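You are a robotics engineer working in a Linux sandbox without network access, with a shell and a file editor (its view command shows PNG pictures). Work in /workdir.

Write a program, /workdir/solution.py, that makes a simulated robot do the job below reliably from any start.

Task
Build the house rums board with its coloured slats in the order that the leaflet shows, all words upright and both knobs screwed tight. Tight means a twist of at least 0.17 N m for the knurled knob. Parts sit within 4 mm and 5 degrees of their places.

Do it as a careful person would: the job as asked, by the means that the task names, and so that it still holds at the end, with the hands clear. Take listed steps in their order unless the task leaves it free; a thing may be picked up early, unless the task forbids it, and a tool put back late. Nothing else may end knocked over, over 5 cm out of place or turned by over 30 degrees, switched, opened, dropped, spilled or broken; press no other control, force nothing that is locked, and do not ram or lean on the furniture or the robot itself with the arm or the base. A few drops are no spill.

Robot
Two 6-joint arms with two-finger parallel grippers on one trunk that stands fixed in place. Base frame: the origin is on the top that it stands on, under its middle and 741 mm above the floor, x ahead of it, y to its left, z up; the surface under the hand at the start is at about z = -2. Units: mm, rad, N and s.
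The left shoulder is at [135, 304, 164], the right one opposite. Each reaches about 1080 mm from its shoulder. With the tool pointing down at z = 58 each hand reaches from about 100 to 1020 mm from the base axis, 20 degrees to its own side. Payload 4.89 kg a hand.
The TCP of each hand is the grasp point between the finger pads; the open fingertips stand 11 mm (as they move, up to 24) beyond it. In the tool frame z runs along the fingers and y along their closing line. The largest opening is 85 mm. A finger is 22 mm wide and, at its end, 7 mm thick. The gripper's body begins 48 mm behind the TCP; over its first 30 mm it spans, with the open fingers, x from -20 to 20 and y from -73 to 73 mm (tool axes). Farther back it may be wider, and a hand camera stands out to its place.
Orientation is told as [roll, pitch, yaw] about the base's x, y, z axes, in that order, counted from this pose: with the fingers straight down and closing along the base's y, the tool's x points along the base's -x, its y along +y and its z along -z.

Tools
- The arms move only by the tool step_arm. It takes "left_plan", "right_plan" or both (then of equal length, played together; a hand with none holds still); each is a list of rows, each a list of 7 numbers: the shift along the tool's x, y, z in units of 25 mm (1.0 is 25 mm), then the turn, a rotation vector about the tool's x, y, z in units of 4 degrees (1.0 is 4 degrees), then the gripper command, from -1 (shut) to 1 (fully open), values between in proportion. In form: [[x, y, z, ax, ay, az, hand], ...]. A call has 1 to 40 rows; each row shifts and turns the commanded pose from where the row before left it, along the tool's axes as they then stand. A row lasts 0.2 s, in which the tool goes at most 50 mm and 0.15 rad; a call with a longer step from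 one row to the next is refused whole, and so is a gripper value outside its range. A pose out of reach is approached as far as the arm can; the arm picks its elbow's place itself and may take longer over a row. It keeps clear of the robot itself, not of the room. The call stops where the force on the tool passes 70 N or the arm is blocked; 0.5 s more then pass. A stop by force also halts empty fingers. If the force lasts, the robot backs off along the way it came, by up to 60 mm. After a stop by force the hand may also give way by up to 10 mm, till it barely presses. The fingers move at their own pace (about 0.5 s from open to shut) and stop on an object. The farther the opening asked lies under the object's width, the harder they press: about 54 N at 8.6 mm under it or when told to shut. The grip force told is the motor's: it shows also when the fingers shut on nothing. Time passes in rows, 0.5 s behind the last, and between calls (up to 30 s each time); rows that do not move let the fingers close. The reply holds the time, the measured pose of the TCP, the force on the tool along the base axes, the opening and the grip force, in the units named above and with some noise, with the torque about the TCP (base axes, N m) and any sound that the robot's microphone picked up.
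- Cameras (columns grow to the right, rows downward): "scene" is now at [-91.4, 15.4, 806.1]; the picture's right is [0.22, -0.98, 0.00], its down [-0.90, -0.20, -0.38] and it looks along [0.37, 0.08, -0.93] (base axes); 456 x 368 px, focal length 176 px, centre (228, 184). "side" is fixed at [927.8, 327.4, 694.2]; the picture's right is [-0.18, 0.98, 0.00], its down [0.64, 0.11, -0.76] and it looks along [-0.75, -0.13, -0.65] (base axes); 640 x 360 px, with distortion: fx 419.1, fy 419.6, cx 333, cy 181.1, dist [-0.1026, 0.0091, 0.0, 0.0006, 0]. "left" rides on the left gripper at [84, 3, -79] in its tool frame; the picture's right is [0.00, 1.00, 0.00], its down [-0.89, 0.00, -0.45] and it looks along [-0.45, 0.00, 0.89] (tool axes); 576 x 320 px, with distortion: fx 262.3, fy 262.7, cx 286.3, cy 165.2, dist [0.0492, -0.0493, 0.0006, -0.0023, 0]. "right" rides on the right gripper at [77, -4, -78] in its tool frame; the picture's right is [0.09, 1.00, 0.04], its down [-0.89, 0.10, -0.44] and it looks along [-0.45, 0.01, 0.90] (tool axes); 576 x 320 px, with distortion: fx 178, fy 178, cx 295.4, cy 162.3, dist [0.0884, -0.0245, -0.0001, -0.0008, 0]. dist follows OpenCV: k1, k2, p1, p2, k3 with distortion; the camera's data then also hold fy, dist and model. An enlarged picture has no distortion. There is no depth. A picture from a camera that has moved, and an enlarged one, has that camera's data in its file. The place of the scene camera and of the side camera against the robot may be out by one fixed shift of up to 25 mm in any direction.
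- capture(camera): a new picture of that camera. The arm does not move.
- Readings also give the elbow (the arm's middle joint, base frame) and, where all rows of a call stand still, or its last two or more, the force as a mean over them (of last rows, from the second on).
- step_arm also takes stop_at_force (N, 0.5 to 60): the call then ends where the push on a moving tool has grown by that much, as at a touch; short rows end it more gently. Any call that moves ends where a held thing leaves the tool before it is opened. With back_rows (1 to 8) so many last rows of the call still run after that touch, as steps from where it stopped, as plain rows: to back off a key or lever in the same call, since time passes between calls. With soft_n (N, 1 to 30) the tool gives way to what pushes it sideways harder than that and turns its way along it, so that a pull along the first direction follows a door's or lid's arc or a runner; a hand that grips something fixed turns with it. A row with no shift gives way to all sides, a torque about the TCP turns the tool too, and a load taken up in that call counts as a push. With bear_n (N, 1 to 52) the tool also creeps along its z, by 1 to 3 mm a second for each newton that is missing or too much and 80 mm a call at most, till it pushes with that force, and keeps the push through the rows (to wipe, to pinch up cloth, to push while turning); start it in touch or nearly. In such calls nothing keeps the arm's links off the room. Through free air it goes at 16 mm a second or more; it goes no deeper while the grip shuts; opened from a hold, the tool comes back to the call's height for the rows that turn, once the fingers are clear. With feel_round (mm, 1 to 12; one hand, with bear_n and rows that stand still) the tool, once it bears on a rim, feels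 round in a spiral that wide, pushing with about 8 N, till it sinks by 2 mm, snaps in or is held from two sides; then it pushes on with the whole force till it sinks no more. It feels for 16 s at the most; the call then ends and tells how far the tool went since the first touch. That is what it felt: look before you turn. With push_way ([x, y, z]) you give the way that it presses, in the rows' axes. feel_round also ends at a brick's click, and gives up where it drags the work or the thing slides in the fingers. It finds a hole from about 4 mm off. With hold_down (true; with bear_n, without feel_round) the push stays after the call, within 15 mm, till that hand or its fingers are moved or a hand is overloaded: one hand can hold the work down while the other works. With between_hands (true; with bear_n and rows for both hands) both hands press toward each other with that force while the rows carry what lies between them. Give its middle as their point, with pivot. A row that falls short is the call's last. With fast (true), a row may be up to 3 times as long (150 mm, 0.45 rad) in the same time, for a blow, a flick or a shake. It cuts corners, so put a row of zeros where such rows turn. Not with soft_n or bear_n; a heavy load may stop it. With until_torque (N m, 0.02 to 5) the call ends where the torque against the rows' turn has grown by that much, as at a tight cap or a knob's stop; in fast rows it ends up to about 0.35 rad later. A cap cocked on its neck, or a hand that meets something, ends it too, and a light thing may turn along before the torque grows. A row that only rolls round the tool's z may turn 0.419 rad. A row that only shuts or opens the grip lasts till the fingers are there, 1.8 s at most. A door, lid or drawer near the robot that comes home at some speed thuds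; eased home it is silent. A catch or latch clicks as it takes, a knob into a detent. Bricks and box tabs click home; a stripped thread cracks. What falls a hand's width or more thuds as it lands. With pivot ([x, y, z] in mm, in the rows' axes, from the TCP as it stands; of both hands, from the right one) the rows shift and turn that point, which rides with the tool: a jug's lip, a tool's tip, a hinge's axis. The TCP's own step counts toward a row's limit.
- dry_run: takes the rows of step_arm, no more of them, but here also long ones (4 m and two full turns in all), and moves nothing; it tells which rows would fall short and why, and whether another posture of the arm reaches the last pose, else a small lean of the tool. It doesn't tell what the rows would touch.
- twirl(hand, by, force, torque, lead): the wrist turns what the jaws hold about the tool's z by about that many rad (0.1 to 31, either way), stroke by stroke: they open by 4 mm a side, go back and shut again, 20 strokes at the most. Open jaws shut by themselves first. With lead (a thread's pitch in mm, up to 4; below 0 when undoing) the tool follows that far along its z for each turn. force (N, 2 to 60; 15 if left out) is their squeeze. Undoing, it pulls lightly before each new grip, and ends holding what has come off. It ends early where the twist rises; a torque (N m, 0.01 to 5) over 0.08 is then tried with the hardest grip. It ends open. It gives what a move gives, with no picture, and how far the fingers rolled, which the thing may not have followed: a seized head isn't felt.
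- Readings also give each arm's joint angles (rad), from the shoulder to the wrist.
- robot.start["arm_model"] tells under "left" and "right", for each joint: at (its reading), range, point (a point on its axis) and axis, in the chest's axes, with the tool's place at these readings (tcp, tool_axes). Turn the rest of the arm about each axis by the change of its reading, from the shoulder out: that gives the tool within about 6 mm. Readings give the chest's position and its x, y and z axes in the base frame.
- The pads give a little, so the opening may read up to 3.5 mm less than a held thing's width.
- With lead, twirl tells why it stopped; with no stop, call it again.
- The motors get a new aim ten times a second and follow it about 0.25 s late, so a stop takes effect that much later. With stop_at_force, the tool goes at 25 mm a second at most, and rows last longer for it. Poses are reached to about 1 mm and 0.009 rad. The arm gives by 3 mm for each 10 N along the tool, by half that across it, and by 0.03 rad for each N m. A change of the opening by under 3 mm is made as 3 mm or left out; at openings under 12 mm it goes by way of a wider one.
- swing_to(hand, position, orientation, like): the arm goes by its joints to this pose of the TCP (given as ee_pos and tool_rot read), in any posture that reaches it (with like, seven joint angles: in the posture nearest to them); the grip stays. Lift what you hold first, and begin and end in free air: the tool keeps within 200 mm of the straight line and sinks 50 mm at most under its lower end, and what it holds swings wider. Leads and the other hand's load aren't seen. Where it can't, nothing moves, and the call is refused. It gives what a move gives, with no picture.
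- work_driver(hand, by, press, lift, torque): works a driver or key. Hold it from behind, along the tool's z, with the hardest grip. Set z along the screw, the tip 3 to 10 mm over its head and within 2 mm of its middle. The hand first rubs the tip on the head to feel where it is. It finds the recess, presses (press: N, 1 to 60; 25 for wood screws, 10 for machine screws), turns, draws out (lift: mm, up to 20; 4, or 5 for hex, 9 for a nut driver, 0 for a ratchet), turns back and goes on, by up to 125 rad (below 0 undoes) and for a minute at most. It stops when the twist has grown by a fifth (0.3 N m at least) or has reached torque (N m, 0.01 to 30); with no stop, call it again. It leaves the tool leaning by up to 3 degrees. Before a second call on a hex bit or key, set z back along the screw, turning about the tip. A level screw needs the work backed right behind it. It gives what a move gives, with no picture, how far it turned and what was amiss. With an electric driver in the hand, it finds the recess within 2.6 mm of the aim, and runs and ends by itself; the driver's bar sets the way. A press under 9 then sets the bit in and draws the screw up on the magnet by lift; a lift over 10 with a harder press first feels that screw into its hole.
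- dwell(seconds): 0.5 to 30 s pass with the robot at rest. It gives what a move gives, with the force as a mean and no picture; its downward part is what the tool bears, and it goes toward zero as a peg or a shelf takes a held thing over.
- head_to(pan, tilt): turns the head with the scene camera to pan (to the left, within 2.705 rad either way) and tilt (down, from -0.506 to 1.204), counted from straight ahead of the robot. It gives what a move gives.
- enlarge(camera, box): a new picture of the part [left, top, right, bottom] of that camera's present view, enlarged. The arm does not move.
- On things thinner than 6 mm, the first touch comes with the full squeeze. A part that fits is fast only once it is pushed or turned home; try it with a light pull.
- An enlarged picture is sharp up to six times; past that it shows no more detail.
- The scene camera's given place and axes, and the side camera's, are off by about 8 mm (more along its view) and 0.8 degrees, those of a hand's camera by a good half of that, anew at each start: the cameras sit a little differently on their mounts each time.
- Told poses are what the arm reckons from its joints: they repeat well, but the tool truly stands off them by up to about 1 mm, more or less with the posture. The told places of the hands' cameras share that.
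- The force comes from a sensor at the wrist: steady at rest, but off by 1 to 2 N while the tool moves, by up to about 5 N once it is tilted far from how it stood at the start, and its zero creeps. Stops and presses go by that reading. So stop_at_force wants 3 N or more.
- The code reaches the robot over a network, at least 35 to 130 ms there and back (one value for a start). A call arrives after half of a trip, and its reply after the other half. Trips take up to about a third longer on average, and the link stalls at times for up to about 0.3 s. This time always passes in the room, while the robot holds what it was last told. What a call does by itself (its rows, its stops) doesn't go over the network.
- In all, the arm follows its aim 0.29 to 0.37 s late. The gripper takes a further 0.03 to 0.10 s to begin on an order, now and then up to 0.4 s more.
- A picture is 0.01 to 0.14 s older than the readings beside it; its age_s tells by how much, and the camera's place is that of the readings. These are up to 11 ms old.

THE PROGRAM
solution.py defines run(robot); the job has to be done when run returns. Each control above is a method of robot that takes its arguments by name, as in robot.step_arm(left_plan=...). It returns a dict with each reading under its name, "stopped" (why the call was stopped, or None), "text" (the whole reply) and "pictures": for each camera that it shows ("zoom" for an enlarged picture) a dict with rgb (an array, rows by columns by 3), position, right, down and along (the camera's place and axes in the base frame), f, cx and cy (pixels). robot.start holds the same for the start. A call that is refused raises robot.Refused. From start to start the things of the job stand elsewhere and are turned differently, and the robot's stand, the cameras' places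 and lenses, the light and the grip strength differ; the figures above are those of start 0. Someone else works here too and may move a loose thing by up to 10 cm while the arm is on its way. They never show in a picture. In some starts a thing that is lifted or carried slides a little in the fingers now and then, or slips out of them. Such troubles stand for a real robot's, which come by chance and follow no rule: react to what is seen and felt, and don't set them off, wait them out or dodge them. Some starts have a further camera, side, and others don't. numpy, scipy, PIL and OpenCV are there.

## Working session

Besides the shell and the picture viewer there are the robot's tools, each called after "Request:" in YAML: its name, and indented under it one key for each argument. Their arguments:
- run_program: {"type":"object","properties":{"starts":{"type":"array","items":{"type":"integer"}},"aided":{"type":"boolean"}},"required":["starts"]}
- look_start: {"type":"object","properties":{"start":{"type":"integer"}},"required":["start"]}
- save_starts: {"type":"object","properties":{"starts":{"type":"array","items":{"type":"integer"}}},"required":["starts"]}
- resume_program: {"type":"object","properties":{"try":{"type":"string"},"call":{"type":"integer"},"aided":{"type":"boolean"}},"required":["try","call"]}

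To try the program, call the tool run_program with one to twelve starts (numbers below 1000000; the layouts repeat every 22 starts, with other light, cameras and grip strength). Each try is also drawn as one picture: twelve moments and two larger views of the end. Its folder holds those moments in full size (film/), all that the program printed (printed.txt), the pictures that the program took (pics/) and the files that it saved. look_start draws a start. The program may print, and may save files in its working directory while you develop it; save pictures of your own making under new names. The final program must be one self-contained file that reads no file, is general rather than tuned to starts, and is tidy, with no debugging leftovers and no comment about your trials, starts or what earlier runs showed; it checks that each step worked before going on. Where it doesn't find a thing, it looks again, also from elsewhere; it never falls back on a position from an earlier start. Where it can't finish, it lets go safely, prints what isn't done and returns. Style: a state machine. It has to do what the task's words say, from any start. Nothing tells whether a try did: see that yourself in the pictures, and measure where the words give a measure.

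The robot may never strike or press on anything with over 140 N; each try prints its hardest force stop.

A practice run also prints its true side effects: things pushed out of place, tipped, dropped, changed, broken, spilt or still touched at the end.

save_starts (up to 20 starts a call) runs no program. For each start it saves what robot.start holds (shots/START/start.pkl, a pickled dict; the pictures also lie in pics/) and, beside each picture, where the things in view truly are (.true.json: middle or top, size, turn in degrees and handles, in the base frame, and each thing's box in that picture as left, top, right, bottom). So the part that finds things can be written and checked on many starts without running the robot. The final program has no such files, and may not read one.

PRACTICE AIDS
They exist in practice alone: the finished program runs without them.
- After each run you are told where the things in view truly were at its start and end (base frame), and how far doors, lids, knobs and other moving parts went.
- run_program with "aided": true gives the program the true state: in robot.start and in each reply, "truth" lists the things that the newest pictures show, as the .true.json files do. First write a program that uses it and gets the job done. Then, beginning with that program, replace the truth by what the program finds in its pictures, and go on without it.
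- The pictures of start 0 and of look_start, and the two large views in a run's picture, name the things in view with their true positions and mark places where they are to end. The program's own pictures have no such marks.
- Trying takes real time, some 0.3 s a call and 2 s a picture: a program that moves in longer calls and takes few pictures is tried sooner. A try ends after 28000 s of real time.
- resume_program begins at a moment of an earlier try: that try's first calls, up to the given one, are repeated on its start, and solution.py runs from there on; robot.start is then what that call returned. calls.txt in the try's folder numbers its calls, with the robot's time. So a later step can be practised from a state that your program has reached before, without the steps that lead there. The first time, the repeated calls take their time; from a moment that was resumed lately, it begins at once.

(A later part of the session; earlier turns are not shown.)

```bash
cd /workdir && cat dev/src/50_bench.py
```

```text
# ------------------------------------------------------------------------------ the table's map

WORK_MIDDLE, WORK_EXTENT = np.array([300.0, 0.0, 0.0]), (420, 620)
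ON_TABLE = (6, 6, 0, 0, 0, 0.06)     # how a thing that stands on the table may differ from a guess
ASLANT = (6, 6, 4, 0.06, 0.06, 0.06)     # the same for a part that fell
RESTING_HEIGHTS = (0, 16, 38)       # of the table, the slat block, and the foot or the post block
LEAST_SUPPORT = 0.5
NEARBY = (250, 250)                 # the region in which a thing that was moved is looked for
MAST = [Box(Pose(), (-25, -25, 0), (25, 25, 320)), Box(Pose(), (-50, -50, 0), (50, 50, 15)),
        Box(Pose(300 * Z, turn(-0.25 * Y)), (-25, -35, 0), (25, 35, 550))]

# Where the leaflet draws the slats, from the lowest up: in steps 3 to 7, and in the finished board.
SLATS_IN_STEPS = [(49.5, 216.8, 0), (150.5, 222.8, 0), (-151.5, 141.3, 0), (-51, 147.5, 0), (50, 153.5, 0)]
SLATS_IN_RESULT = [(-26.5, 36 + 7.7 * row, 0) for row in range(5)]


def pair_colours(wanted, offered):
    """For each wanted shade the index of the offered one like it, whatever the light on the two sets."""
    sets = [(np.array(own) - np.mean(own, 0)) * (0.7, 0.7, 1) for own in (wanted, offered)]
    wanted, offered = (own / np.sqrt((own ** 2).sum(1).mean()) for own in sets)
    return linear_sum_assignment(((wanted[:, None] - offered) ** 2).sum(-1))[1].tolist()


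class Bench:
    """What is known of the table and the things on it."""

    def __init__(self):
        self.size, self.table = np.ones(1), 0.0
        self.leaflet = Part("leaflet", LEAFLET, np.ones(1))
        self.foot, self.rail = Part("foot", FOOT, self.size), Part("rail", RAIL, self.size)
        self.slat_block = Part("slat block", SLAT_BLOCK, self.size)
        self.post_block = Part("post block", POST_BLOCK, self.size)
        self.slats = [Part("slat", SLAT, self.size, holder=self.slat_block) for _ in range(5)]
        self.posts = [Part("post", POST, self.size, holder=self.post_block) for _ in range(2)]
        self.knobs = [Part("knob", KNOB, self.size) for _ in range(2)]
        self.parts = [self.leaflet, self.foot, self.slat_block, self.post_block, self.rail,
                      *self.slats, *self.posts, *self.knobs]
        self.missing, self.strays = set(), set()

    def forget(self):
        """Starts from a packed kit whose things are still to be found."""
        for index, slat in enumerate(self.slats):
            slat.local = Pose(self.size * (0, (index - 2) * SLOT_PITCH, SLOT_FLOOR))
        for index, post in enumerate(self.posts):
            post.local = Pose(self.size * (0, (index - 0.5) * POST_PITCH, SOCKET_FLOOR))
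        self.missing = {part for part in self.parts if not part.holder}

    def lose(self, part):
        part.give_to(None)
        self.missing.add(part)

    def with_riders(self, part):
        return [part, *(rider for rider in self.parts if rider.holder is part)]

    def landmarks(self, part):
        """What shows where a part is. Of the board these are foot and posts; the rest has too much play."""
        return [own for own in self.with_riders(part) if part is not self.foot or own.shape in (FOOT, POST)]

    def known(self, but=()):
        return [part for part in self.parts if not (part in self.missing or part.holder in self.missing or part in but)]

    def solids(self, but=()):
        return [solid for part in self.known(but) for solid in part.solids]

    def obstacles(self, but=()):
        table = Box(Pose(self.table * Z), (-2000, -2000, -500), (2000, 2000, 0))
        return [table, *MAST, *(hull for part in self.known(but) for hull in part.hulls)]

    def free_places(self, part):
        """Poses in which the part could stand on the table, well within both arms' reach."""
        spots = np.array(list(itertools.product(range(160, 500, 20), range(-300, 301, 20), [self.table], [0])))
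        spots, things = spots[length(abs(spots) - (60, 420, 0, 0)) > 290], self.obstacles([part])[1:]
        room = np.minimum(clearance(spots, things), clearance(spots + (0, 0, 150, 30), things))
        places = []
        for _ in range(3):
            spot = spots[np.argmax(room)]
            room[length(spots - spot) < 90] = 0
            places += [upright(spot[:3], yaw) for yaw in np.radians(range(0, 360, 45))]
        return places

    def support(self, parts, picture, share=0.15):
        """How well the picture bears out the parts' places, from 0 to 1. It must show that share of them."""
        solids = self.solids(parts) + [solid for part in parts for solid in part.solids]
        matches = [Match(part, picture, solids, 0) for part in parts]
        hits, seen, facing = np.sum([(match.hits, len(match.points), match.facing) for match in matches], 0)
        return hits / max(seen, share * facing, 1)

    def refine(self, part, pictures, spread=ON_TABLE, reaches=(6, 3, 2), frame=None, also=()):
        """Fits a part with all that rides on it. Returns the support of the first picture."""
        group = self.landmarks(part)
        fit(group, pictures, [part.freedom(spread, frame), *also], self.known(), reaches)
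        return self.support(group, pictures[0])

    def hue_gap(self, part, picture, shade):
        """How far the hue where the part is taken to be differs from that of the shade."""
        points = part.flesh[picture.shows(part.flesh, self.solids(self.with_riders(part)))]
        return np.median(length((picture.shades_at(points) - shade)[:, 1:])) if len(points) else np.nan

    def merit(self, part, picture):
        """The support for a part that is looked for. It must stand free, and a loose piece must have its own hue."""
        if any(solid.distance(part.middle) < -3 for solid in self.solids(self.with_riders(part))):
            return 0
        support = self.support(self.landmarks(part), picture, 0.45)
        if part in self.strays:
            return support
        around = level(part.middle) + circle(length(part.corners[0] - part.middle) + 20, self.table, count=24)
        return support * (self.hue_gap(part, picture, picture.shade_of(around)) > (0.25 if part.shape is KNOB else 0.08))

    def search(self, part, picture, middle=WORK_MIDDLE, extent=WORK_EXTENT):
        """Slides and turns a thing, as it lies, to its best place in a region. Returns the merit of that place."""
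        part.pose = part.pose.shifted(level(middle - part.middle))
        top, best = part.top, (0, part.pose)
        yaws = [0] if part.shape is KNOB else np.radians(np.arange(-90, 90, 2.5))
        poses = [part.pose.turned(yaw * top.R[:, 2], top.p) for yaw in yaws]
        others = [] if part in self.strays else self.solids(self.with_riders(part))
        for _, part.pose in scan(part, picture, top, extent, 1.5 if part.shape is KNOB else 2.5, poses, others):
            self.refine(part, [picture], ASLANT if part in self.strays else ON_TABLE, (6, 5, 3, 2))
            best = max(best, (self.merit(part, picture), part.pose), key=first)
        merit, part.pose = best
        return merit

    def settle(self, part, tries):
        """Takes the best of the (merit, pose) pairs, if it is good enough. Else the part keeps the first pose."""
        merit, pose = max(tries, key=first)
        found = merit >= part.shape.sure
        part.pose = pose if found else tries[0][1]
        if found:
            self.missing.discard(part)
        return found

    def recall(self, part, picture, guesses):
        """Looks for a missing part where it has been, or was to go."""
        tries = [(0, part.pose)]
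        for part.pose in [part.pose, *part.haunts, *guesses] if part in self.strays else []:
            self.refine(part, [picture], ASLANT)
            tries.append((self.merit(part, picture) - 0.1, part.pose))
        return self.settle(part, tries)

    def identify(self, part, pictures):
        self.refine(part, pictures, ASLANT)
        return True

    def find(self, part, picture, *region):
        """Looks for a missing thing: upright on the table, or, if it fell, on any side and on other things too."""
        tries, postures = [(0, part.pose)], [(0, 0)]
        if part in self.strays:
            postures = itertools.product([0] if part.shape is KNOB else [0, np.pi / 2], RESTING_HEIGHTS)
        for roll, height in postures:
            part.lay(turn(roll * X), self.table + height)
            tries.append((self.search(part, picture, *region), part.pose))
        return self.settle(part, tries)

    def track(self, part, picture):
        """Finds a thing where it was, or near there if it has been moved."""
        tries = [(0, part.pose), (self.refine(part, [picture]) + 0.05, part.pose)]
        return self.settle(part, [*tries, (self.search(part, picture, part.middle, NEARBY), part.pose)])

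    def find_size(self, picture):
        """Sets the kit's size to what the foot seems to have in the picture."""
        tries = []
        for self.size[:] in (0.93, 1.0, 1.07):
            self.search(self.foot, picture)
            support = self.refine(self.foot, [picture], reaches=(10, 6, 3), also=[numbers_freedom(self.size, [0.04])])
            tries.append((support, self.size[0]))
        self.size[:] = max(tries)[1]

    def find_leaflet(self, camera):
        """Returns a close-up of the leaflet, or None."""
        leaflet, view = self.leaflet, camera.capture()
        planes = [upright((x, 0, self.table), yaw) @ SHEET
                  for x in range(340, 860, 35) for yaw in np.radians(range(-130, -49, 8))]
        hits = [hit for plane in planes for hit in scan(leaflet, view, plane @ Pose(150 * Y), (750, 400), 7, [plane])]
        leaflet.pose = max(hits, key=first)[1]
        fit([leaflet], [view], [leaflet.freedom((20, 20, 20, 0, 0, 0.08))], reaches=(20, 12, 8))
        view = camera.close_up(leaflet.corners)
        fit([leaflet], [view], [leaflet.freedom((10, 10, 10, 0.03, 0.03, 0.04))], reaches=(8, 5, 3))
        if self.support([leaflet], view, 0.5) < 0.7:
            return None
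        eye = view.pose.p
        stretch = (eye[2] - self.table) / (eye[2] - leaflet.pose.p[2])      # it stands on the table
        leaflet.pose = Pose(eye + stretch * (leaflet.pose.p - eye), leaflet.pose.R)
        leaflet.size *= stretch
        self.missing.discard(leaflet)
        return view

    def drawn_shades(self, picture, places):
        stroke = np.linspace((-10, 1.9, 0), (10, -1.9, 0), 15)
        return [picture.shade_of(self.leaflet.at(stroke + place)) for place in places]

    def slat_shades(self, picture):
        ridge = np.linspace((-70, 0, SLAT_HEIGHT), (70, 0, SLAT_HEIGHT), 41)
        return [picture.shade_of(slat.at(ridge)) for slat in self.slats]
```

```bash
cd /workdir && cat dev/src/60_arm.py dev/src/70_steps.py
```

```text
# ---------------------------------------------------------------------------------------- arms

UPPER_ARM, FOREARM, WRIST, SIDE_OFFSET, TOOL_LENGTH = 425.0, 392.0, 100.0, 134.0, 242.0
STRETCH = UPPER_ARM + FOREARM - 12
WRIST_RANGES = (2.3, 1.2, 2.95)
FINGERTIP = 24.0        # how far the shut fingers stand beyond the TCP
FULL_OPENING = 85.0
FINGER_ROOM = 19.0      # by how much the fingers open wider than the part
SKYLINE = 285.0         # nothing on the table is higher


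class Setback(Exception):
    """A step did not work as planned."""


def hand_balls(pose, opening, load=()):
    """Balls that fill the gripper, and the points of its load, which are given in the tool's axes."""
    back = 11 * (opening / FULL_OPENING) ** 2
    finger = [(-6, 4, 19 - back, 5), (6, 4, 19 - back, 5), (0, 7, -5, 12), (0, 18, -32, 19)]
    balls = [(x, side * (opening / 2 + y), z, r) for x, y, z, r in finger for side in (-1, 1)]
    balls += [(0, y, -68, 21) for y in (-48, -20, 20, 48)]
    balls += [(0, 0, z, 41) for z in (-135, -170, -205, -242)]
    balls += [(-44, y, z, 16) for y in (-6, 6) for z in (-99, -120)]
    balls += [(80, 0, -104, 22), (52, 0, -118, 12)]
    balls = np.vstack([balls, np.pad(np.reshape(load, (-1, 3)), ((0, 0), (0, 1)))])
    return np.column_stack([pose(balls[:, :3]), balls[:, 3]])


class Arm:
    """One arm. Its polar coordinates are the wrist's azimuth, radius and height, and its three angles."""

    def __init__(self, robot, side):
        self.robot, self.side = robot, side
        self.sign = 1 if side == "right" else -1
        self.reply = robot.start
        self.base = np.add(robot.start["arm_model"][side]["point"][0], robot.start["chest position"])
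        self.aim = self.pose
        self.opening = FULL_OPENING
        self.load = self.hold = None        # the part in the fingers, and the grip on it
        self.rest = self.from_polar([1.9 * self.sign, 190, 738, 0, 0, 0])
        self.parked = False
        self.partner = None
        self.camera = Camera(robot, side, self)

    def reading(self, name):
        return np.array(self.reply[f"{self.side}_{name}"], float)

    @property
    def pose(self):
        return Pose(self.reading("ee_pos"), Rotation.from_euler("xyz", self.reading("tool_rot")).as_matrix() @ DOWN)

    @property
    def width(self):
        return float(self.reading("width"))

    # The arm's shape.

    def polar(self, pose):
        x, y, height = pose(-TOOL_LENGTH * Z) - self.base
        radius = np.sqrt(max(x * x + y * y - SIDE_OFFSET ** 2, 1.0))
        azimuth = wrap(np.arctan2(y, x) - self.sign * np.arctan2(SIDE_OFFSET, radius))
        angles = Rotation.from_matrix(turn(-azimuth * Z) @ pose.R @ DOWN).as_euler("YXZ")
        return np.array([azimuth, radius, height, *angles])

    def from_polar(self, polar):
        azimuth, radius, height, *angles = polar
        wrist = Pose((radius, self.sign * SIDE_OFFSET, height), Rotation.from_euler("YXZ", angles).as_matrix() @ DOWN)
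        return upright(self.base, azimuth) @ wrist @ Pose(TOOL_LENGTH * Z)

    @staticmethod
    def forearm_end(polar):
        return np.array([polar[1], 0, polar[2]]) - WRIST * turn(polar[3] * Y) @ X

    def spans(self, pose):
        polar = self.polar(pose)
        return polar[1] > 130 and length(self.forearm_end(polar)) < STRETCH and all(abs(polar[3:]) < WRIST_RANGES)

    def link_balls(self, pose):
        """Balls that fill the arm's five links, from its column to the wrist."""
        polar = self.polar(pose)
        end = self.forearm_end(polar)
        bend = (UPPER_ARM ** 2 + length(end) ** 2 - FOREARM ** 2) / (2 * UPPER_ARM * length(end))
        elbow = UPPER_ARM * turn(-np.arccos(np.clip(bend, -1, 1)) * Y) @ unit(end)
        side = self.sign * SIDE_OFFSET * Y
        wrist = side + (polar[1], 0, polar[2])
        starts = [-150 * Z, side, elbow, end - 0.1 * side, wrist + 1.15 * (end + side - wrist)]
        centres = np.linspace(starts, [0 * Z, elbow + side, end, end + side, wrist], 9, axis=1)
        return np.dstack([upright(self.base, polar[0])(centres), np.outer((62, 62, 45, 43, 43), np.ones(9))])

    def own_gaps(self, pose, balls):
        """How far the balls are from the arm's column, upper arm and forearm."""
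        return spacing(balls, np.vstack(self.link_balls(pose)[:3]))

    def balls(self, pose, opening):
        return np.vstack([hand_balls(pose, opening), *self.link_balls(pose)])

    def hand_solids(self):
        """Blocks around what the hand's own camera sees of the gripper."""
        half = self.width / 2
        tip = FINGERTIP - 11 * (self.width / FULL_OPENING) ** 2
        solids = [Box(self.pose, (-22, -45, -110), (22, 45, -48))]
        for side in (-1, 1):
            solids += [Box(self.pose, (-13, side * (half - 1.5), tip - 45), (13, side * (half + 16), tip)),
                       Box(self.pose, (-20, side * (half - 1.5), -90), (20, side * (half + 42), tip - 36)),
                       Box(self.pose, (-21, side * half / 2, -90), (21, side * 76, tip - 52))]
        return solids

    def solids(self):
        """Blocks around the whole arm."""
        pose = self.pose
        return self.hand_solids() + [Box(Pose(centre, pose.R), [-radius] * 3, [radius] * 3)
                                     for *centre, radius in self.balls(pose, self.width) if radius > 15]

    @property
    def load_points(self):
        return self.load.local(self.load.skin) if self.load else ()

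    # Ways through the air.

    def route(self, start, goal, load=(), floor=SKYLINE, wide=False):
        """Poses that lead up till hand and load are above the floor, round to over the goal, and down to it."""
        def deficit(pose):
            balls = hand_balls(pose, 0, load)
            return max(0, floor - (balls[:, 2] - balls[:, 3]).min())

        def is_upright(polar):
            return polar[1] < 200 and polar[2] > 720

        def way_up(pose):
            """The wide way leads out from under the shoulder, and away from the upper arm. A stretched arm draws in."""
            polar, rise = self.polar(pose), deficit(pose)
            x, _, z = self.forearm_end(polar)
            early = late = 0
            if wide and rise:
                early = max(0, 135 - ((pose(load) - self.base) @ heading(polar[0])).min())
                late = max(early, 380 - polar[1])
            straight = np.clip(np.sqrt(max(STRETCH ** 2 - x * x, 0)) - z, 0, rise)
            late = min(late, np.sqrt(max(STRETCH ** 2 - (z + rise) ** 2, 0)) - x)
            return [polar + (0, *shift, 0, 0, 0) for shift in ((0, 0), (early, 0), (early, straight), (late, rise))]

        out, back = way_up(start), way_up(goal)
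        spot = [np.array([other[0], *end[1:5], (end[5] + other[5]) / 2])    # upright, the arm turns on the spot
                for end, other in ((out[-1], back[-1]), (back[-1], out[-1])) if is_upright(end)]
        poses = []
        for leg, (a, b) in enumerate(itertools.pairwise([*out, *spot, *back[::-1]])):
            azimuth, radius, height, *angles = abs(b - a)
            way = length([azimuth * (max(a[1], b[1]) + 50), radius, height])
            count = int(np.ceil(max(way / 42, abs((b - a)[[0, 5]].sum()) / 0.135, azimuth / 0.12,
                                    length(angles[:2]) / 0.1, angles[2] / 0.2)))
            stretch = [self.from_polar(polar) for polar in np.linspace(a, b, count + 1)[1:]]
            aloft = 3 <= leg <= 3 + len(spot)
            poses += [pose.shifted(deficit(pose) * Z) for pose in stretch] if aloft else stretch
        if len(load) and not wide and any(self.own_gaps(pose, hand_balls(pose, 0, load)).min() < 28 for pose in poses):
            return self.route(start, goal, load, floor, wide=True)
        return [*poses[:-1], goal]

    def _rows(self, poses):
        rows, last = [], self.aim
        for pose in poses:
            step = last.inverse() @ pose
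            row = [*step.p / 25, *np.degrees(turn_vector(step.R)) / 4, 2 * self.opening / FULL_OPENING - 1]
            rows.append([float(value) for value in row])
            last = pose
        return rows

    def can_follow(self, route, *further):
        poses = [*route[::-1 - len(route) // 36][::-1], *further]
        return "short" not in self.robot.dry_run(**{f"{self.side}_plan": self._rows(poses)})["text"]

    # Moves.

    def _step(self, poses, **options):
        self.parked = False
        self.reply = self.robot.step_arm(**{f"{self.side}_plan": self._rows(poses)}, **options)
        return self.reply["stopped"]

    def follow(self, corners, step=45.0, angle=0.14, **options):
        """Moves through the poses, by that much a row at most. Returns why it stopped early, or None."""
        poses = [self.aim]
        for corner in corners:
            start = poses[-1]
            count = int(max(length(corner.p - start.p) / step, start.angle_to(corner) / angle) + 0.99)
            poses += [start.toward(corner, (index + 1) / count) for index in range(count)]
        for batch in (poses[index:index + 40] for index in range(1, len(poses), 40)):
            goal, stopped = batch[-1], self._step(batch, **options)
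            if stopped or length(self.pose.p - goal.p) > 5 or self.pose.angle_to(goal) > 0.05:
                steady = self.aim.angle_to(goal) < 0.02 and self.aim.angle_to(self.pose) < 0.02
                self.aim = Pose(self.pose.p, self.aim.R if steady else self.pose.R)
                return stopped or "out of reach"
            self.aim = goal.toward(self.pose, 0.3)
        return None

    def move(self, *corners, **options):
        stopped = self.follow(corners, **options)
        if stopped:
            raise Setback(f"the {self.side} arm: {stopped}")

    def travel(self, goal, floor=SKYLINE):
        self.move(*self.route(self.aim, goal, self.load_points, floor))

    def feel(self, *corners, force=5, step=5.0):
        """Moves slowly through the poses. Returns whether it touched something on the way."""
        stopped = self.follow(corners, step, stop_at_force=force)
        if stopped and "force" not in stopped:
            raise Setback(f"the {self.side} arm: {stopped}")
        return bool(stopped)

    def rise(self, height, step=6.0):
        self.move(self.aim.shifted(height * Z), step=step)

    def let_go(self):
        self.grip(min(self.width + FINGER_ROOM, FULL_OPENING))
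        self.load = None

    def grip(self, opening):
        self.opening = opening
        self._step([self.aim])
        return self.width

    def twirl(self, **options):
        self.reply = self.robot.twirl(hand=self.side, **options)
        self.aim, self.opening = self.pose, self.width
        return self.reply["stopped"]

    def bear(self, depth, angle=0.0):
        """Leans along the tool on what it holds fast, and turns it clockwise. Returns the torque at rest."""
        goal = self.aim @ Pose(depth * Z, turn(angle * Z))
        stopped = self._step([self.aim.toward(goal, 0.5), goal, goal])
        self.aim = self.pose if stopped else goal
        if stopped:
            raise Setback(f"the {self.side} arm: {stopped}")
        return self.reading("moment")[2]

    def park(self):
        if not self.parked:
            self.travel(self.rest)
            self.parked = True


# ------------------------------------------------------------------------ the steps of the build

# tool: the TCP's pose in the part's axes. direct: whether the part can be put in with this grip.
Grip = namedtuple("Grip", "tool width direct")

HALF_TURNS = (0, np.pi)
LEANS = np.radians((0, -15, 15, -30, 30, 45))
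BETWEEN_POSTS = 82.0    # how far under the posts' shoulders the TCP can go


class Step:
    """One part's way to its seat."""
    anchors = ()            # the points of the part at which it may be gripped
    spins = HALF_TURNS      # the ways in which the part may be turned on its seat
    release = 0.0           # height over the seat at which the part is let go
    look_height = 6.0       # height over the entry from which the joint is seen well
    play = 2.5              # how far the part may be off and still go in

    def __init__(self, bench, part, name, place, entry):
        self.bench, self.part, self.name = bench, part, name
        self.size = bench.size[0]
        self.place = self.size * np.array(place)
        self.entry = self.size * entry      # height over the seat at which the part meets the board
        self.grips = list(self.list_grips())
        self.failures = Counter()           # by arm, grip and target
        self.done = False

    @property
    def frame(self):
        return self.bench.foot.pose

    @property
    def seats(self):
        return [upright(self.place, spin) for spin in self.spins]

    def seated(self, height=3.5):
        """Whether the part is in its place, or at most that far over it."""
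        misses = [(self.frame @ seat).inverse() @ self.part.pose for seat in self.seats]
        return any(length(miss.p[:2]) < 4 and abs(miss.p[2]) < height and miss.angle_to(Pose()) < 0.08
                   for miss in misses)

    def list_grips(self):
        """Grips from all sides. The fingertips stay short of the faces that they point at: those may lie on something."""
        low, high = self.size * self.part.shape.low, self.size * self.part.shape.high
        for anchor, axes, lean in itertools.product(self.anchors, CUBE_TURNS, LEANS):
            width = abs(axes[:, 1]) @ (high - low)
            tool = Pose(self.size * np.array(anchor), axes @ turn(lean * Y)) @ Pose((12 - FINGERTIP) * Z)
            tips, way, margin = tool(rectangle(22, 0, FINGERTIP)), tool.R[:, 2], self.tip_margin(width)
            tool = tool.shifted(np.maximum(low + margin - tips.min(0), 0) * (way < -0.1)
                                + np.minimum(high - margin - tips.max(0), 0) * (way > 0.1))
            if width + FINGER_ROOM < FULL_OPENING:
                yield Grip(tool, width, self.suits(tool))

    def tip_margin(self, width):
        return 2.5

    def suits(self, tool):
        return tool.R[2, 2] < -0.99

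    def postures(self, grip):
        """How the part may be set on the table, on its way."""
        return [Pose()]

    def joint(self):
        """Points around what is to be seen as the part goes in."""
        return self.part.corners

    def fit_joint(self, views, also):
        self.bench.refine(self.bench.foot, views, (1, 1, 0, 0, 0, 0), (3, 2, 1), also=also)


class PostStep(Step):
    anchors = [(0, 0, POST_HEIGHT - 16), (0, 0, POST_HEIGHT / 2), (0, 0, POST_HEIGHT / 4)]
    play = 0.9

    def __init__(self, bench, part, name, side):
        super().__init__(bench, part, name, (side * SOCKET_PLACE, 0, SOCKET_FLOOR), FOOT_HEIGHT - SOCKET_FLOOR)
        self.spins = (np.pi if side > 0 else 0,)

    def suits(self, tool):
        return tool.R[2, 2] < -0.95 and tool.p[2] > 0.8 * POST_HEIGHT

    def joint(self):
        return self.part.at(rectangle(40, 40, -5))


class SlatStep(Step):
    OFFSET = 19.5       # held this far off its middle, the slat lets gripper and camera in between the posts
    HEM = 11.5          # fingers on its faces stay this far from its lower edge, which stands in a slot
    anchors = [(x, 0, SLAT_HEIGHT / 2) for x in (-80, -65, -45, -OFFSET, OFFSET, 45, 65, 80)]

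    def __init__(self, bench, part, name, row):
        height = FOOT_HEIGHT + row * SLAT_HEIGHT
        super().__init__(bench, part, name, (0, 0, height), SOCKET_FLOOR + POST_HEIGHT - height)
        self.release = max(0.0, self.entry - BETWEEN_POSTS - FINGERTIP - self.HEM)

    def list_grips(self):
        """By its thin edges it can only be taken squarely."""
        return (grip for grip in super().list_grips() if grip.width < 15 or abs(grip.tool.R[1, 2]) > 0.99)

    def tip_margin(self, width):
        return self.HEM if width < 15 else 1.2

    def suits(self, tool):
        return super().suits(tool) and abs(tool.p @ tool.R[:, 0] + self.size * self.OFFSET) < 1


class RailStep(Step):
    anchors = [(x, 0, RAIL_HEIGHT / 2) for x in (0, -60, 60)]

    def __init__(self, bench, part, name):
        super().__init__(bench, part, name, (0, 0, SOCKET_FLOOR + POST_HEIGHT), STUD_TOP - POST_HEIGHT)

    def suits(self, tool):
        return tool.R[2, 2] < -0.95 and abs(tool.p[0]) < 10


class KnobStep(Step):
    anchors = [(0, 0, KNOB_HEIGHT / 2)]
    spins = np.radians(range(0, 360, 30))
    look_height = 28.0
    play = 1.8

    def __init__(self, bench, part, name, post):
        self.post = post
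        thread = STUD_TOP - POST_HEIGHT - RAIL_HEIGHT
        super().__init__(bench, part, name, -thread * Z, thread)

    @property
    def frame(self):
        return Pose(self.post.at(np.array([STUD_PLACE, 0, STUD_TOP])))

    def seated(self, height=3.5):
        miss = self.part.pose.p - self.frame(self.place)
        return length(miss[:2]) < 6 and abs(miss[2]) < height

    def list_grips(self):
        return (grip._replace(tool=upright(0 * Z, spin) @ grip.tool)
                for grip in super().list_grips() for spin in self.spins[:3])

    def postures(self, grip):
        """A knob that is upside down is turned over by way of its side."""
        if self.part.up[2] >= 0:
            return [Pose()]
        return [Pose(self.size * KNOB_WIDTH / 2 * Z, turn(side * np.pi / 2 * grip.tool.R[:, 1])) for side in (-1, 1)]

    def joint(self):
        return np.vstack([self.part.corners, self.frame(rectangle(30, 30, -10))])

    def fit_joint(self, views, also):
        """The rail can hold a post aslant in its socket."""
        super().fit_joint(views[1:], also)
        self.bench.refine(self.post, views, (0, 0, 0, 0.015, 0.015, 0), (5, 3, 1.5, 1), self.post.pose)
```

```bash
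cd /workdir && cat dev/src/75_plan.py
```

```text
# ------------------------------------------------------------------------------------ planning

HOVER = Pose(-75 * Z)       # from this far behind its grip a part is looked at
LIFT = 36.0                 # frees a part from its block
MEETING_PLACES = np.array([(450, -80, 430), (450, 80, 430), (350, 0, 430.0)])
BOARD, OTHER_HAND, TABLE = TARGETS = "board", "other hand", "table"

# seat: where the part is to go, in the step's frame.
Plan = namedtuple("Plan", "arm grip target seat")


class Room:
    """What an arm has to keep clear of: some blocks, itself, and the other arm, parked unless its balls are given."""

    def __init__(self, arm, boxes, partner=None):
        self.arm, self.boxes, self.alone = arm, boxes, partner is None
        self.partner = arm.partner.balls(arm.partner.rest, FULL_OPENING) if self.alone else partner

    def gaps(self, pose, opening, load):
        hand, links = hand_balls(pose, opening, load), self.arm.link_balls(pose)
        moving = np.vstack([hand, *links[1:]])
        return np.concatenate([clearance(moving, self.boxes), spacing(moving, self.partner) - 6,
                               self.arm.own_gaps(pose, np.vstack([hand, links[4]])) - 8])

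    def strain(self, pose, opening=FULL_OPENING, load=()):
        """How awkward a pose is for the arm; infinite where it can't be taken."""
        if not (self.arm.spans(pose) and self.arm.spans(pose @ HOVER)):
            return np.inf
        gaps = self.gaps(pose, opening, load)
        if gaps.min() < 1:
            return np.inf
        _, radius, _, _, roll, twist = self.arm.polar(pose)
        return (np.maximum(1 - gaps / 25, 0) ** 2).sum() + ((radius - 480) / 300) ** 2 + roll ** 4 + (twist / 3) ** 4

    def reaches(self, goal, *further, load=(), start=None):
        """Whether the way is open from the start, or from where the arm is, to the goal and straight on from there."""
        arm = self.arm
        if any(self.gaps(pose, 0, load).min() < 0 for pose in arm.route(start or arm.aim, goal, load)[:-1]):
            return False
        if self.alone:
            arm.partner.park()
        return arm.can_follow(arm.route(arm.aim, goal, load), *further)


class Planner:
    """Picks the arm, the grip and the seat for a step's part, as things stand."""

    def __init__(self, step):
        bench, self.step, self.part = step.bench, step, step.part
        self.obstacles = bench.obstacles()
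        self.others = bench.obstacles([self.part])
        self.beside_board = bench.obstacles([self.part, *bench.with_riders(bench.foot)])
        self.free_places = bench.free_places(self.part)

    def meetings(self, arm, grip):
        """Poses in which to hold the part out. The hand points away from its shoulder, and must be able to back off."""
        part = self.part
        low, high = part.size * part.shape.core
        footprint = Box(Pose(), low - 500 * Z, high + 500 * Z)
        if part.shape is KNOB or footprint.distance((grip.tool @ HOVER)(FINGERTIP * Z)) < 26:
            return []
        return [upright(spot, arm.polar(fingers_down(spot))[0] - bearing(grip.tool.R[:, 2]) + aside) @ Pose(-high[2] / 2 * Z)
                for spot in MEETING_PLACES for aside in (-0.7, -0.35, 0, 0.35, 0.7)]

    def seats(self, arm, grip, target):
        if target == BOARD:
            return self.step.seats if grip.direct else []
        rests = (place @ posture for place in self.free_places for posture in self.step.postures(grip))
        return [self.step.frame.inverse() @ pose for pose in (rests if target == TABLE else self.meetings(arm, grip))]

    def delivery(self, plan):
        """The tool's pose just over the seat, and the part's points in the tool's axes."""
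        local = self.part.local if self.part.holder is plan.arm else plan.grip.tool.inverse()
        height = max(3.0, self.step.release * (plan.target == BOARD))
        return self.step.frame @ plan.seat.shifted(height * Z) @ local.inverse(), local(self.part.skin)

    def rooms(self, arm, target, giver):
        """For the way to the part, and for the way with it."""
        return Room(arm, self.obstacles, giver), Room(arm, self.beside_board if target == BOARD else self.others)

    def options(self, arm, target, pose, giver=None):
        """Yields cost and plan of each way to move the part from that pose. giver: balls of an arm that holds it out."""
        before, after = self.rooms(arm, target, giver)
        held = self.part.holder is arm
        for grip in [arm.hold] if held else (grip for grip in self.step.grips if grip.direct or target != BOARD):
            pick, opening, failures = pose @ grip.tool, grip.width + FINGER_ROOM, self.step.failures[arm, grip, target]
            lean = np.arccos(np.clip(-pick.R[2, 2], -1, 1))
            if failures > 1 or not held and (lean > 1.35 or abs(pick.R[2, 1]) > 0.7):
                continue
            lever = length(level(pose(self.part.size * self.part.shape.core.mean(0)) - pick(12 * Z)))
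            cost = 0 if held else 3 * (lean + failures) + (lever / 55) ** 4 + before.strain(pick, opening)
            for seat in self.seats(arm, grip, target) if np.isfinite(cost) else ():
                plan = Plan(arm, grip, target, seat)
                place, load = self.delivery(plan)
                total = cost + after.strain(place, opening, load)
                if target == OTHER_HAND and np.isfinite(total):
                    sequels = self.options(arm.partner, BOARD, self.step.frame @ seat, arm.balls(place, opening))
                    total += min(map(first, sequels), default=np.inf)
                if np.isfinite(total):
                    yield total, plan

    def best(self, arms, target, giver=None):
        """The easiest plan whose ways are open, or None."""
        blocked = set()
        options = [option for arm in arms for option in self.options(arm, target, self.part.pose, giver)]
        for _, plan in sorted(options, key=first):
            if plan[:2] in blocked:
                continue
            before, after = self.rooms(plan.arm, target, giver)
            pick = None if self.part.holder is plan.arm else self.part.pose @ plan.grip.tool
            place, load = self.delivery(plan)
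            if pick and not before.reaches(pick @ HOVER, pick):
                blocked.add(plan[:2])
            elif giver is not None or after.reaches(place, load=load, start=pick and pick.shifted(LIFT * Z)):
                return plan
        return None
```

```bash
cd /workdir && sed -n 1,290p dev/src/80_job.py
```

```text
# ------------------------------------------------------------------------------------- the job

TIGHT = 0.27            # N m; well over the 0.17 that is asked, since the reading is noisy
PATIENCE = 8            # setbacks in a row
IN_HAND = (1.5, 0.3, 2.0, 0.005, 0.02, 0.004)       # how a held part may be off, in the tool's axes
HEAD_DRIFT = (3, 3, 3, 0.002, 0.002, 0)
NUDGES = [(0, 0), (0, 0), (1, 0), (-1, 0), (0, 1), (0, -1), (1, 1), (-1, -1), (1, -1), (-1, 1), (2, 0), (-2, 0)]
WORK_AREA = np.array([(-60, -330, 0), (-60, 330, 0), (150, 600, 0), (150, -500, 0), (650, 600, 0), (550, -400, 230.0)])
LOOKOUTS = np.array([(130, 0, 0), (-40, 180, 0), (-40, -180, 0), (330, 0, 0), (530, 0, 0),
                     (330, 350, 0), (330, -350, 0), (550, 350, 0), (550, -350, 0.0)])


class Job:
    """The state machine. Each state is a method that returns the next one, or raises a Setback."""

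    def __init__(self, robot):
        self.robot = robot
        self.arms = [Arm(robot, "right"), Arm(robot, "left")]
        self.arms[1].partner, self.arms[0].partner = self.arms
        self.head = Camera(robot, "scene")
        self.bench = Bench()
        self.calibrated = []        # cameras
        self.steps = []
        self.wanted = []            # the slats' shades in the leaflet, from the lowest up
        self.detour = None          # a later step whose part has to be set aside first
        self.plan = None
        self.tries = 0              # at putting in the part that is held
        self.gauged = False         # whether a touch has told how deep that part hangs
        self.setbacks = 0

    def run(self):
        state = self.find_foot
        while state:
            try:
                state = state()
            except (Setback, self.robot.Refused) as setback:
                print(f"Setback: {setback}")
                self.setbacks += 1
                state = self.recover if self.setbacks <= PATIENCE else self.finish

    @property
    def step(self):
        return self.detour or next((step for step in self.steps if not step.done), None)

    def miss(self, part):
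        if part.holder not in self.arms:
            self.bench.strays.add(part)
            self.bench.lose(part)
        raise Setback(f"the {part.name} is not where it should be")

    def park_arms(self):
        for arm in sorted(self.arms, key=lambda arm: bool(arm.load)):
            arm.park()

    def look_at(self, target, distance, yaws, leans=(0,)):
        """Brings a hand's camera to where it sees the target past the fingers. Returns the camera, or None."""
        offset = Pose((0.29 * distance - 80, 0, 79 - 0.96 * distance))
        rooms = [Room(arm, self.bench.obstacles()) for arm in self.arms if not arm.load]
        for lean in leans:
            poses = [fingers_down(target, yaw, lean) @ offset for yaw in yaws]
            options = [(room.strain(pose) + 2 * room.arm.parked, room, pose) for room in rooms for pose in poses]
            for cost, room, pose in sorted(options, key=first):
                if np.isfinite(cost) and room.reaches(pose):
                    room.arm.opening = FULL_OPENING
                    room.arm.travel(pose)
                    return room.arm.camera
        return None

    def head_view(self, parts):
        view = self.head.close_up(np.vstack([part.corners for part in parts]))
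        view.covers = [solid for arm in self.arms if not arm.parked for solid in arm.solids()]
        return view

    # States: calibrating the cameras on the foot.

    def find_foot(self):
        bench = self.bench
        self.park_arms()
        self.robot.head_to(pan=0.0, tilt=1.15)
        view = self.head.mosaic(WORK_AREA)
        bench.forget()
        bench.find_leaflet(self.head)
        bench.find_size(view)
        if not bench.find(bench.foot, view):
            raise Setback("the foot is not to be seen")
        bench.find(bench.post_block, view)
        return self.calibrate_hand

    def calibrate_hand(self):
        """Views of the foot from all sides tell the camera's place but for its height; the fingers tell that."""
        bench, foot = self.bench, self.bench.foot
        arm = self.arms[len(self.calibrated)]
        arm.camera.error[:] = 0
        arm.opening = FULL_OPENING
        middle = level(foot.pose.p) + bench.table * Z
        azimuth = arm.polar(fingers_down(middle))[0]
        sweep = [fingers_down(middle + 160 * Z, azimuth + twist) for twist in np.linspace(-2.4, 2.4, 17)]
        low = 170 if all(np.isfinite(Room(arm, bench.obstacles()).strain(pose)) for pose in sweep) else 230
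        views, places, fingers = [], [], []
        for twist, height in ((-2.36, 300), (-2.36, low), (-0.79, low), (0.79, low), (2.36, low), (2.36, low + 130)):
            arm.travel(fingers_down(middle + height * Z, azimuth + twist), 0 if views else SKYLINE)
            view = arm.camera.close_up(foot.corners, 25 if views else 50)
            bench.search(foot, view, foot.pose.p, NEARBY)
            if bench.refine(foot, [view], (6, 6, 15, 0, 0, 0.03), (10, 6, 3)) < 0.6:
                raise Setback("the foot is not where it was")
            lift = (bench.table - foot.pose.p[2]) * Z
            view.shift(lift)
            foot.pose = foot.pose.shifted(lift)
            views.append(view)
            places.append(foot.pose.p)
            if height == low:
                fingers.append(arm.camera.finger_view())
        foot.pose = Pose(np.mean(places[1:5], 0), foot.pose.R)
        for view, place in zip(views[1:5], places[1:5]):
            view.shift((foot.pose.p - place) / 4)
        bench.refine(foot, views, reaches=(12, 8, 4, 2, 1.5), also=[
            numbers_freedom(bench.size, [0.04]), numbers_freedom(arm.camera.error, (6, 6, 6, 0.01, 0.01, 0.01))])
        if min(bench.support([foot], view) for view in views) < 0.6:
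            raise Setback("the views of the foot don't agree")
        lift = finger_depth(fingers) / (len(self.calibrated) + 1)
        self.calibrated.append(arm.camera)
        for camera in self.calibrated:
            camera.error[:3] -= camera.mount.R.T @ (lift * Z)
        bench.table += lift
        foot.pose = foot.pose.shifted(lift * Z)
        arm.park()
        return self.calibrate_hand if len(self.calibrated) < 2 else self.calibrate_head

    def calibrate_head(self):
        bench, foot = self.bench, self.bench.foot
        view, true = self.head.close_up(foot.corners, 60), foot.pose
        bench.forget()
        bench.search(foot, view, true.p, NEARBY)
        shift, foot.pose = true.p - foot.pose.p, true
        if length(shift) > 70:
            self.calibrated.pop()
            raise Setback("head and hand see the foot in different places")
        view.shift(shift)
        fit([foot], [view], [numbers_freedom(self.head.error, (10, 10, 20, 0.008, 0.008, 0.01))], reaches=(10, 6, 3))
        bench.track(foot, view)
        self.calibrated.append(self.head)
        return self.survey

    # States: finding out how things stand.

    def survey(self):
        bench = self.bench
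        self.park_arms()
        view = self.head.mosaic(WORK_AREA)
        if bench.leaflet in bench.missing or bench.support([bench.leaflet], view) < LEAST_SUPPORT:
            bench.find_leaflet(self.head)
        for part in bench.known([bench.leaflet]):
            if not part.holder and bench.refine(part, [view]) < 0.65:
                bench.lose(part)
        self.find_missing(view)
        return self.locate

    def find_missing(self, view, *region):
        seats = {step.part: [step.frame @ step.seats[0]] for step in self.steps if step is self.step}
        for part in self.bench.parts[1:]:
            if part in self.bench.missing and not self.bench.recall(part, view, seats.get(part, [])):
                self.bench.find(part, view, *region)

    @property
    def lacking(self):
        """The missing things without which the work can't go on."""
        bench, step = self.bench, self.step
        return bench.missing & {bench.foot, *((step.part, step.part.holder) if step else (bench.slat_block, bench.post_block))}

    def locate(self):
        if self.lacking:
            return self.look_around
        if not self.step:
            return self.inspect if self.steps else self.read
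        return self.examine if self.step.part in self.bench.strays and not self.step.part.holder else self.choose

    def look_around(self):
        """Looks with the hands' cameras for what the head doesn't see."""
        for spot in LOOKOUTS:
            camera = self.look_at(spot, 420, np.radians(range(0, 360, 45)))
            if camera:
                self.find_missing(camera.capture(), spot, NEARBY)
            if not self.lacking:
                return self.locate
        raise Setback(f"not to be found: {', '.join(part.name for part in self.lacking)}")

    def examine(self):
        """Finds out from two sides how a part lies that has fallen or been set down."""
        part, views = self.step.part, []
        for side in (-90, 90):
            yaws = bearing(part.pose.R @ part.shape.axis) + np.radians(side + np.array([0, -30, 30]))
            camera = self.look_at(part.middle, 280, yaws, (-0.4, 0))
            if camera:
                views.append(camera.close_up(part.corners, 25))
        if not self.bench.identify(part, [*views, self.head_view([part])]):
            self.miss(part)
        self.step.failures.clear()
        return self.choose

    def read(self):
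        """Takes the slats' order from the leaflet and lists the steps."""
        bench = self.bench
        page = bench.find_leaflet(self.head)
        view = self.head.close_up(bench.slat_block.corners, 25)
        if not page or bench.refine(bench.slat_block, [view]) < LEAST_SUPPORT:
            raise Setback("the leaflet or the slats are not to be seen")
        offered = bench.slat_shades(view)
        self.wanted = bench.drawn_shades(page, SLATS_IN_STEPS)
        order = pair_colours(self.wanted, offered)
        if order != pair_colours(bench.drawn_shades(page, SLATS_IN_RESULT), offered):
            raise Setback("the leaflet's pictures don't agree")
        self.steps = [PostStep(bench, post, f"post {index + 1}", 2 * index - 1) for index, post in enumerate(bench.posts)]
        self.steps += [SlatStep(bench, bench.slats[index], f"slat {row + 1}", row) for row, index in enumerate(order)]
        self.steps += [RailStep(bench, bench.rail, "rail")]
        self.steps += [KnobStep(bench, knob, f"knob {index + 1}", bench.posts[index]) for index, knob in enumerate(bench.knobs)]
        self.setbacks = 0
        return self.locate

    # States: fetching a part.

    def choose(self):
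        """A part that no arm can put in from where it is goes by way of the other hand, or of a free place."""
        step, part = self.step, self.step.part
        held = part.holder in self.arms
        if not held and step.seated() and part.shape is not KNOB:
            return self.check
        planner = Planner(step)
        for target in [TABLE] if self.detour else TARGETS:
            self.plan = planner.best([part.holder] if held else self.arms, target)
            if self.plan:
                return self.carry if held else self.approach
        return self.make_room

    def make_room(self):
        """Has the waiting part set aside that stands nearest to the one that can't be taken."""
        part = self.step.part
        gaps = [(min(hull.distance(part.flesh).min() for hull in step.part.hulls), step)
                for step in self.steps if not step.done and step.part in self.bench.known([part])]
        gap, step = min(gaps, key=first, default=(np.inf, None))
        self.detour = step if gap < 35 and not self.detour else None
        if not self.detour:
            raise Setback(f"no arm can take the {part.name} to its place")
        return self.locate

    def sight(self, arm, part):
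        """Fits a part that waits to be taken to pictures from the hand. Returns how far its grip has moved."""
        bench = self.bench
        before = part.pose @ self.plan.grip.tool
        untouched = part not in bench.strays
        if untouched and not bench.track(part.holder or part, arm.camera.capture()):
            raise Setback(f"the {(part.holder or part).name} is not where it was")
        view, start, tries = arm.camera.close_up(part.corners, 15), part.pose, []
        for spin in HALF_TURNS if part.shape is POST and untouched else (0,):
            part.pose = start @ upright(0 * Z, spin)
            tries.append((bench.refine(part, [view], (2, 2, 0, 0, 0, 0.02), (3, 2, 1)), part.pose))
        support, part.pose = max(tries, key=first)
        after = part.pose @ self.plan.grip.tool
        moved = length(after.p - before.p) + (part.shape is not KNOB) * 50 * after.angle_to(before)
        if support < 0.45 and moved < 15:
            self.miss(part)
        return moved

    def approach(self):
        arm, grip, part = self.plan.arm, self.plan.grip, self.step.part
        arm.opening = grip.width + FINGER_ROOM
        arm.travel(part.pose @ grip.tool @ HOVER)
        return self.grasp if self.sight(arm, part) < 15 else self.choose

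    def grasp(self):
        arm, grip, step, part = self.plan.arm, self.plan.grip, self.step, self.step.part
        if arm.feel(part.pose @ grip.tool @ Pose(-40 * Z), part.pose @ grip.tool):
            raise Setback(f"the fingers met something on the way to the {part.name}")
        if self.sight(arm, part) > 6:
            raise Setback(f"the {part.name} has moved")
        if part.shape is KNOB and step.seated(step.entry):
            self.tries = 0
            return self.screw
        if abs(arm.grip(0) - grip.width) > 3.5:
            raise Setback(f"the fingers missed the {part.name}")
        part.haunts.append(part.pose)
        self.bench.strays.add(part)
        # The pads centre and square the part between them; along them it stays as it stood.
        miss = arm.pose.inverse() @ part.pose @ grip.tool
        arm.load, arm.hold, part.holder = part, grip, arm
        part.local = Pose(miss.p * (1, 0, 1), turn(turn_vector(miss.R) * Y)) @ grip.tool.inverse()
        if arm.partner.load is part:
            arm.partner.let_go()
            arm.partner.move(arm.partner.aim @ HOVER, step=15)
            arm.partner.park()
        else:
```

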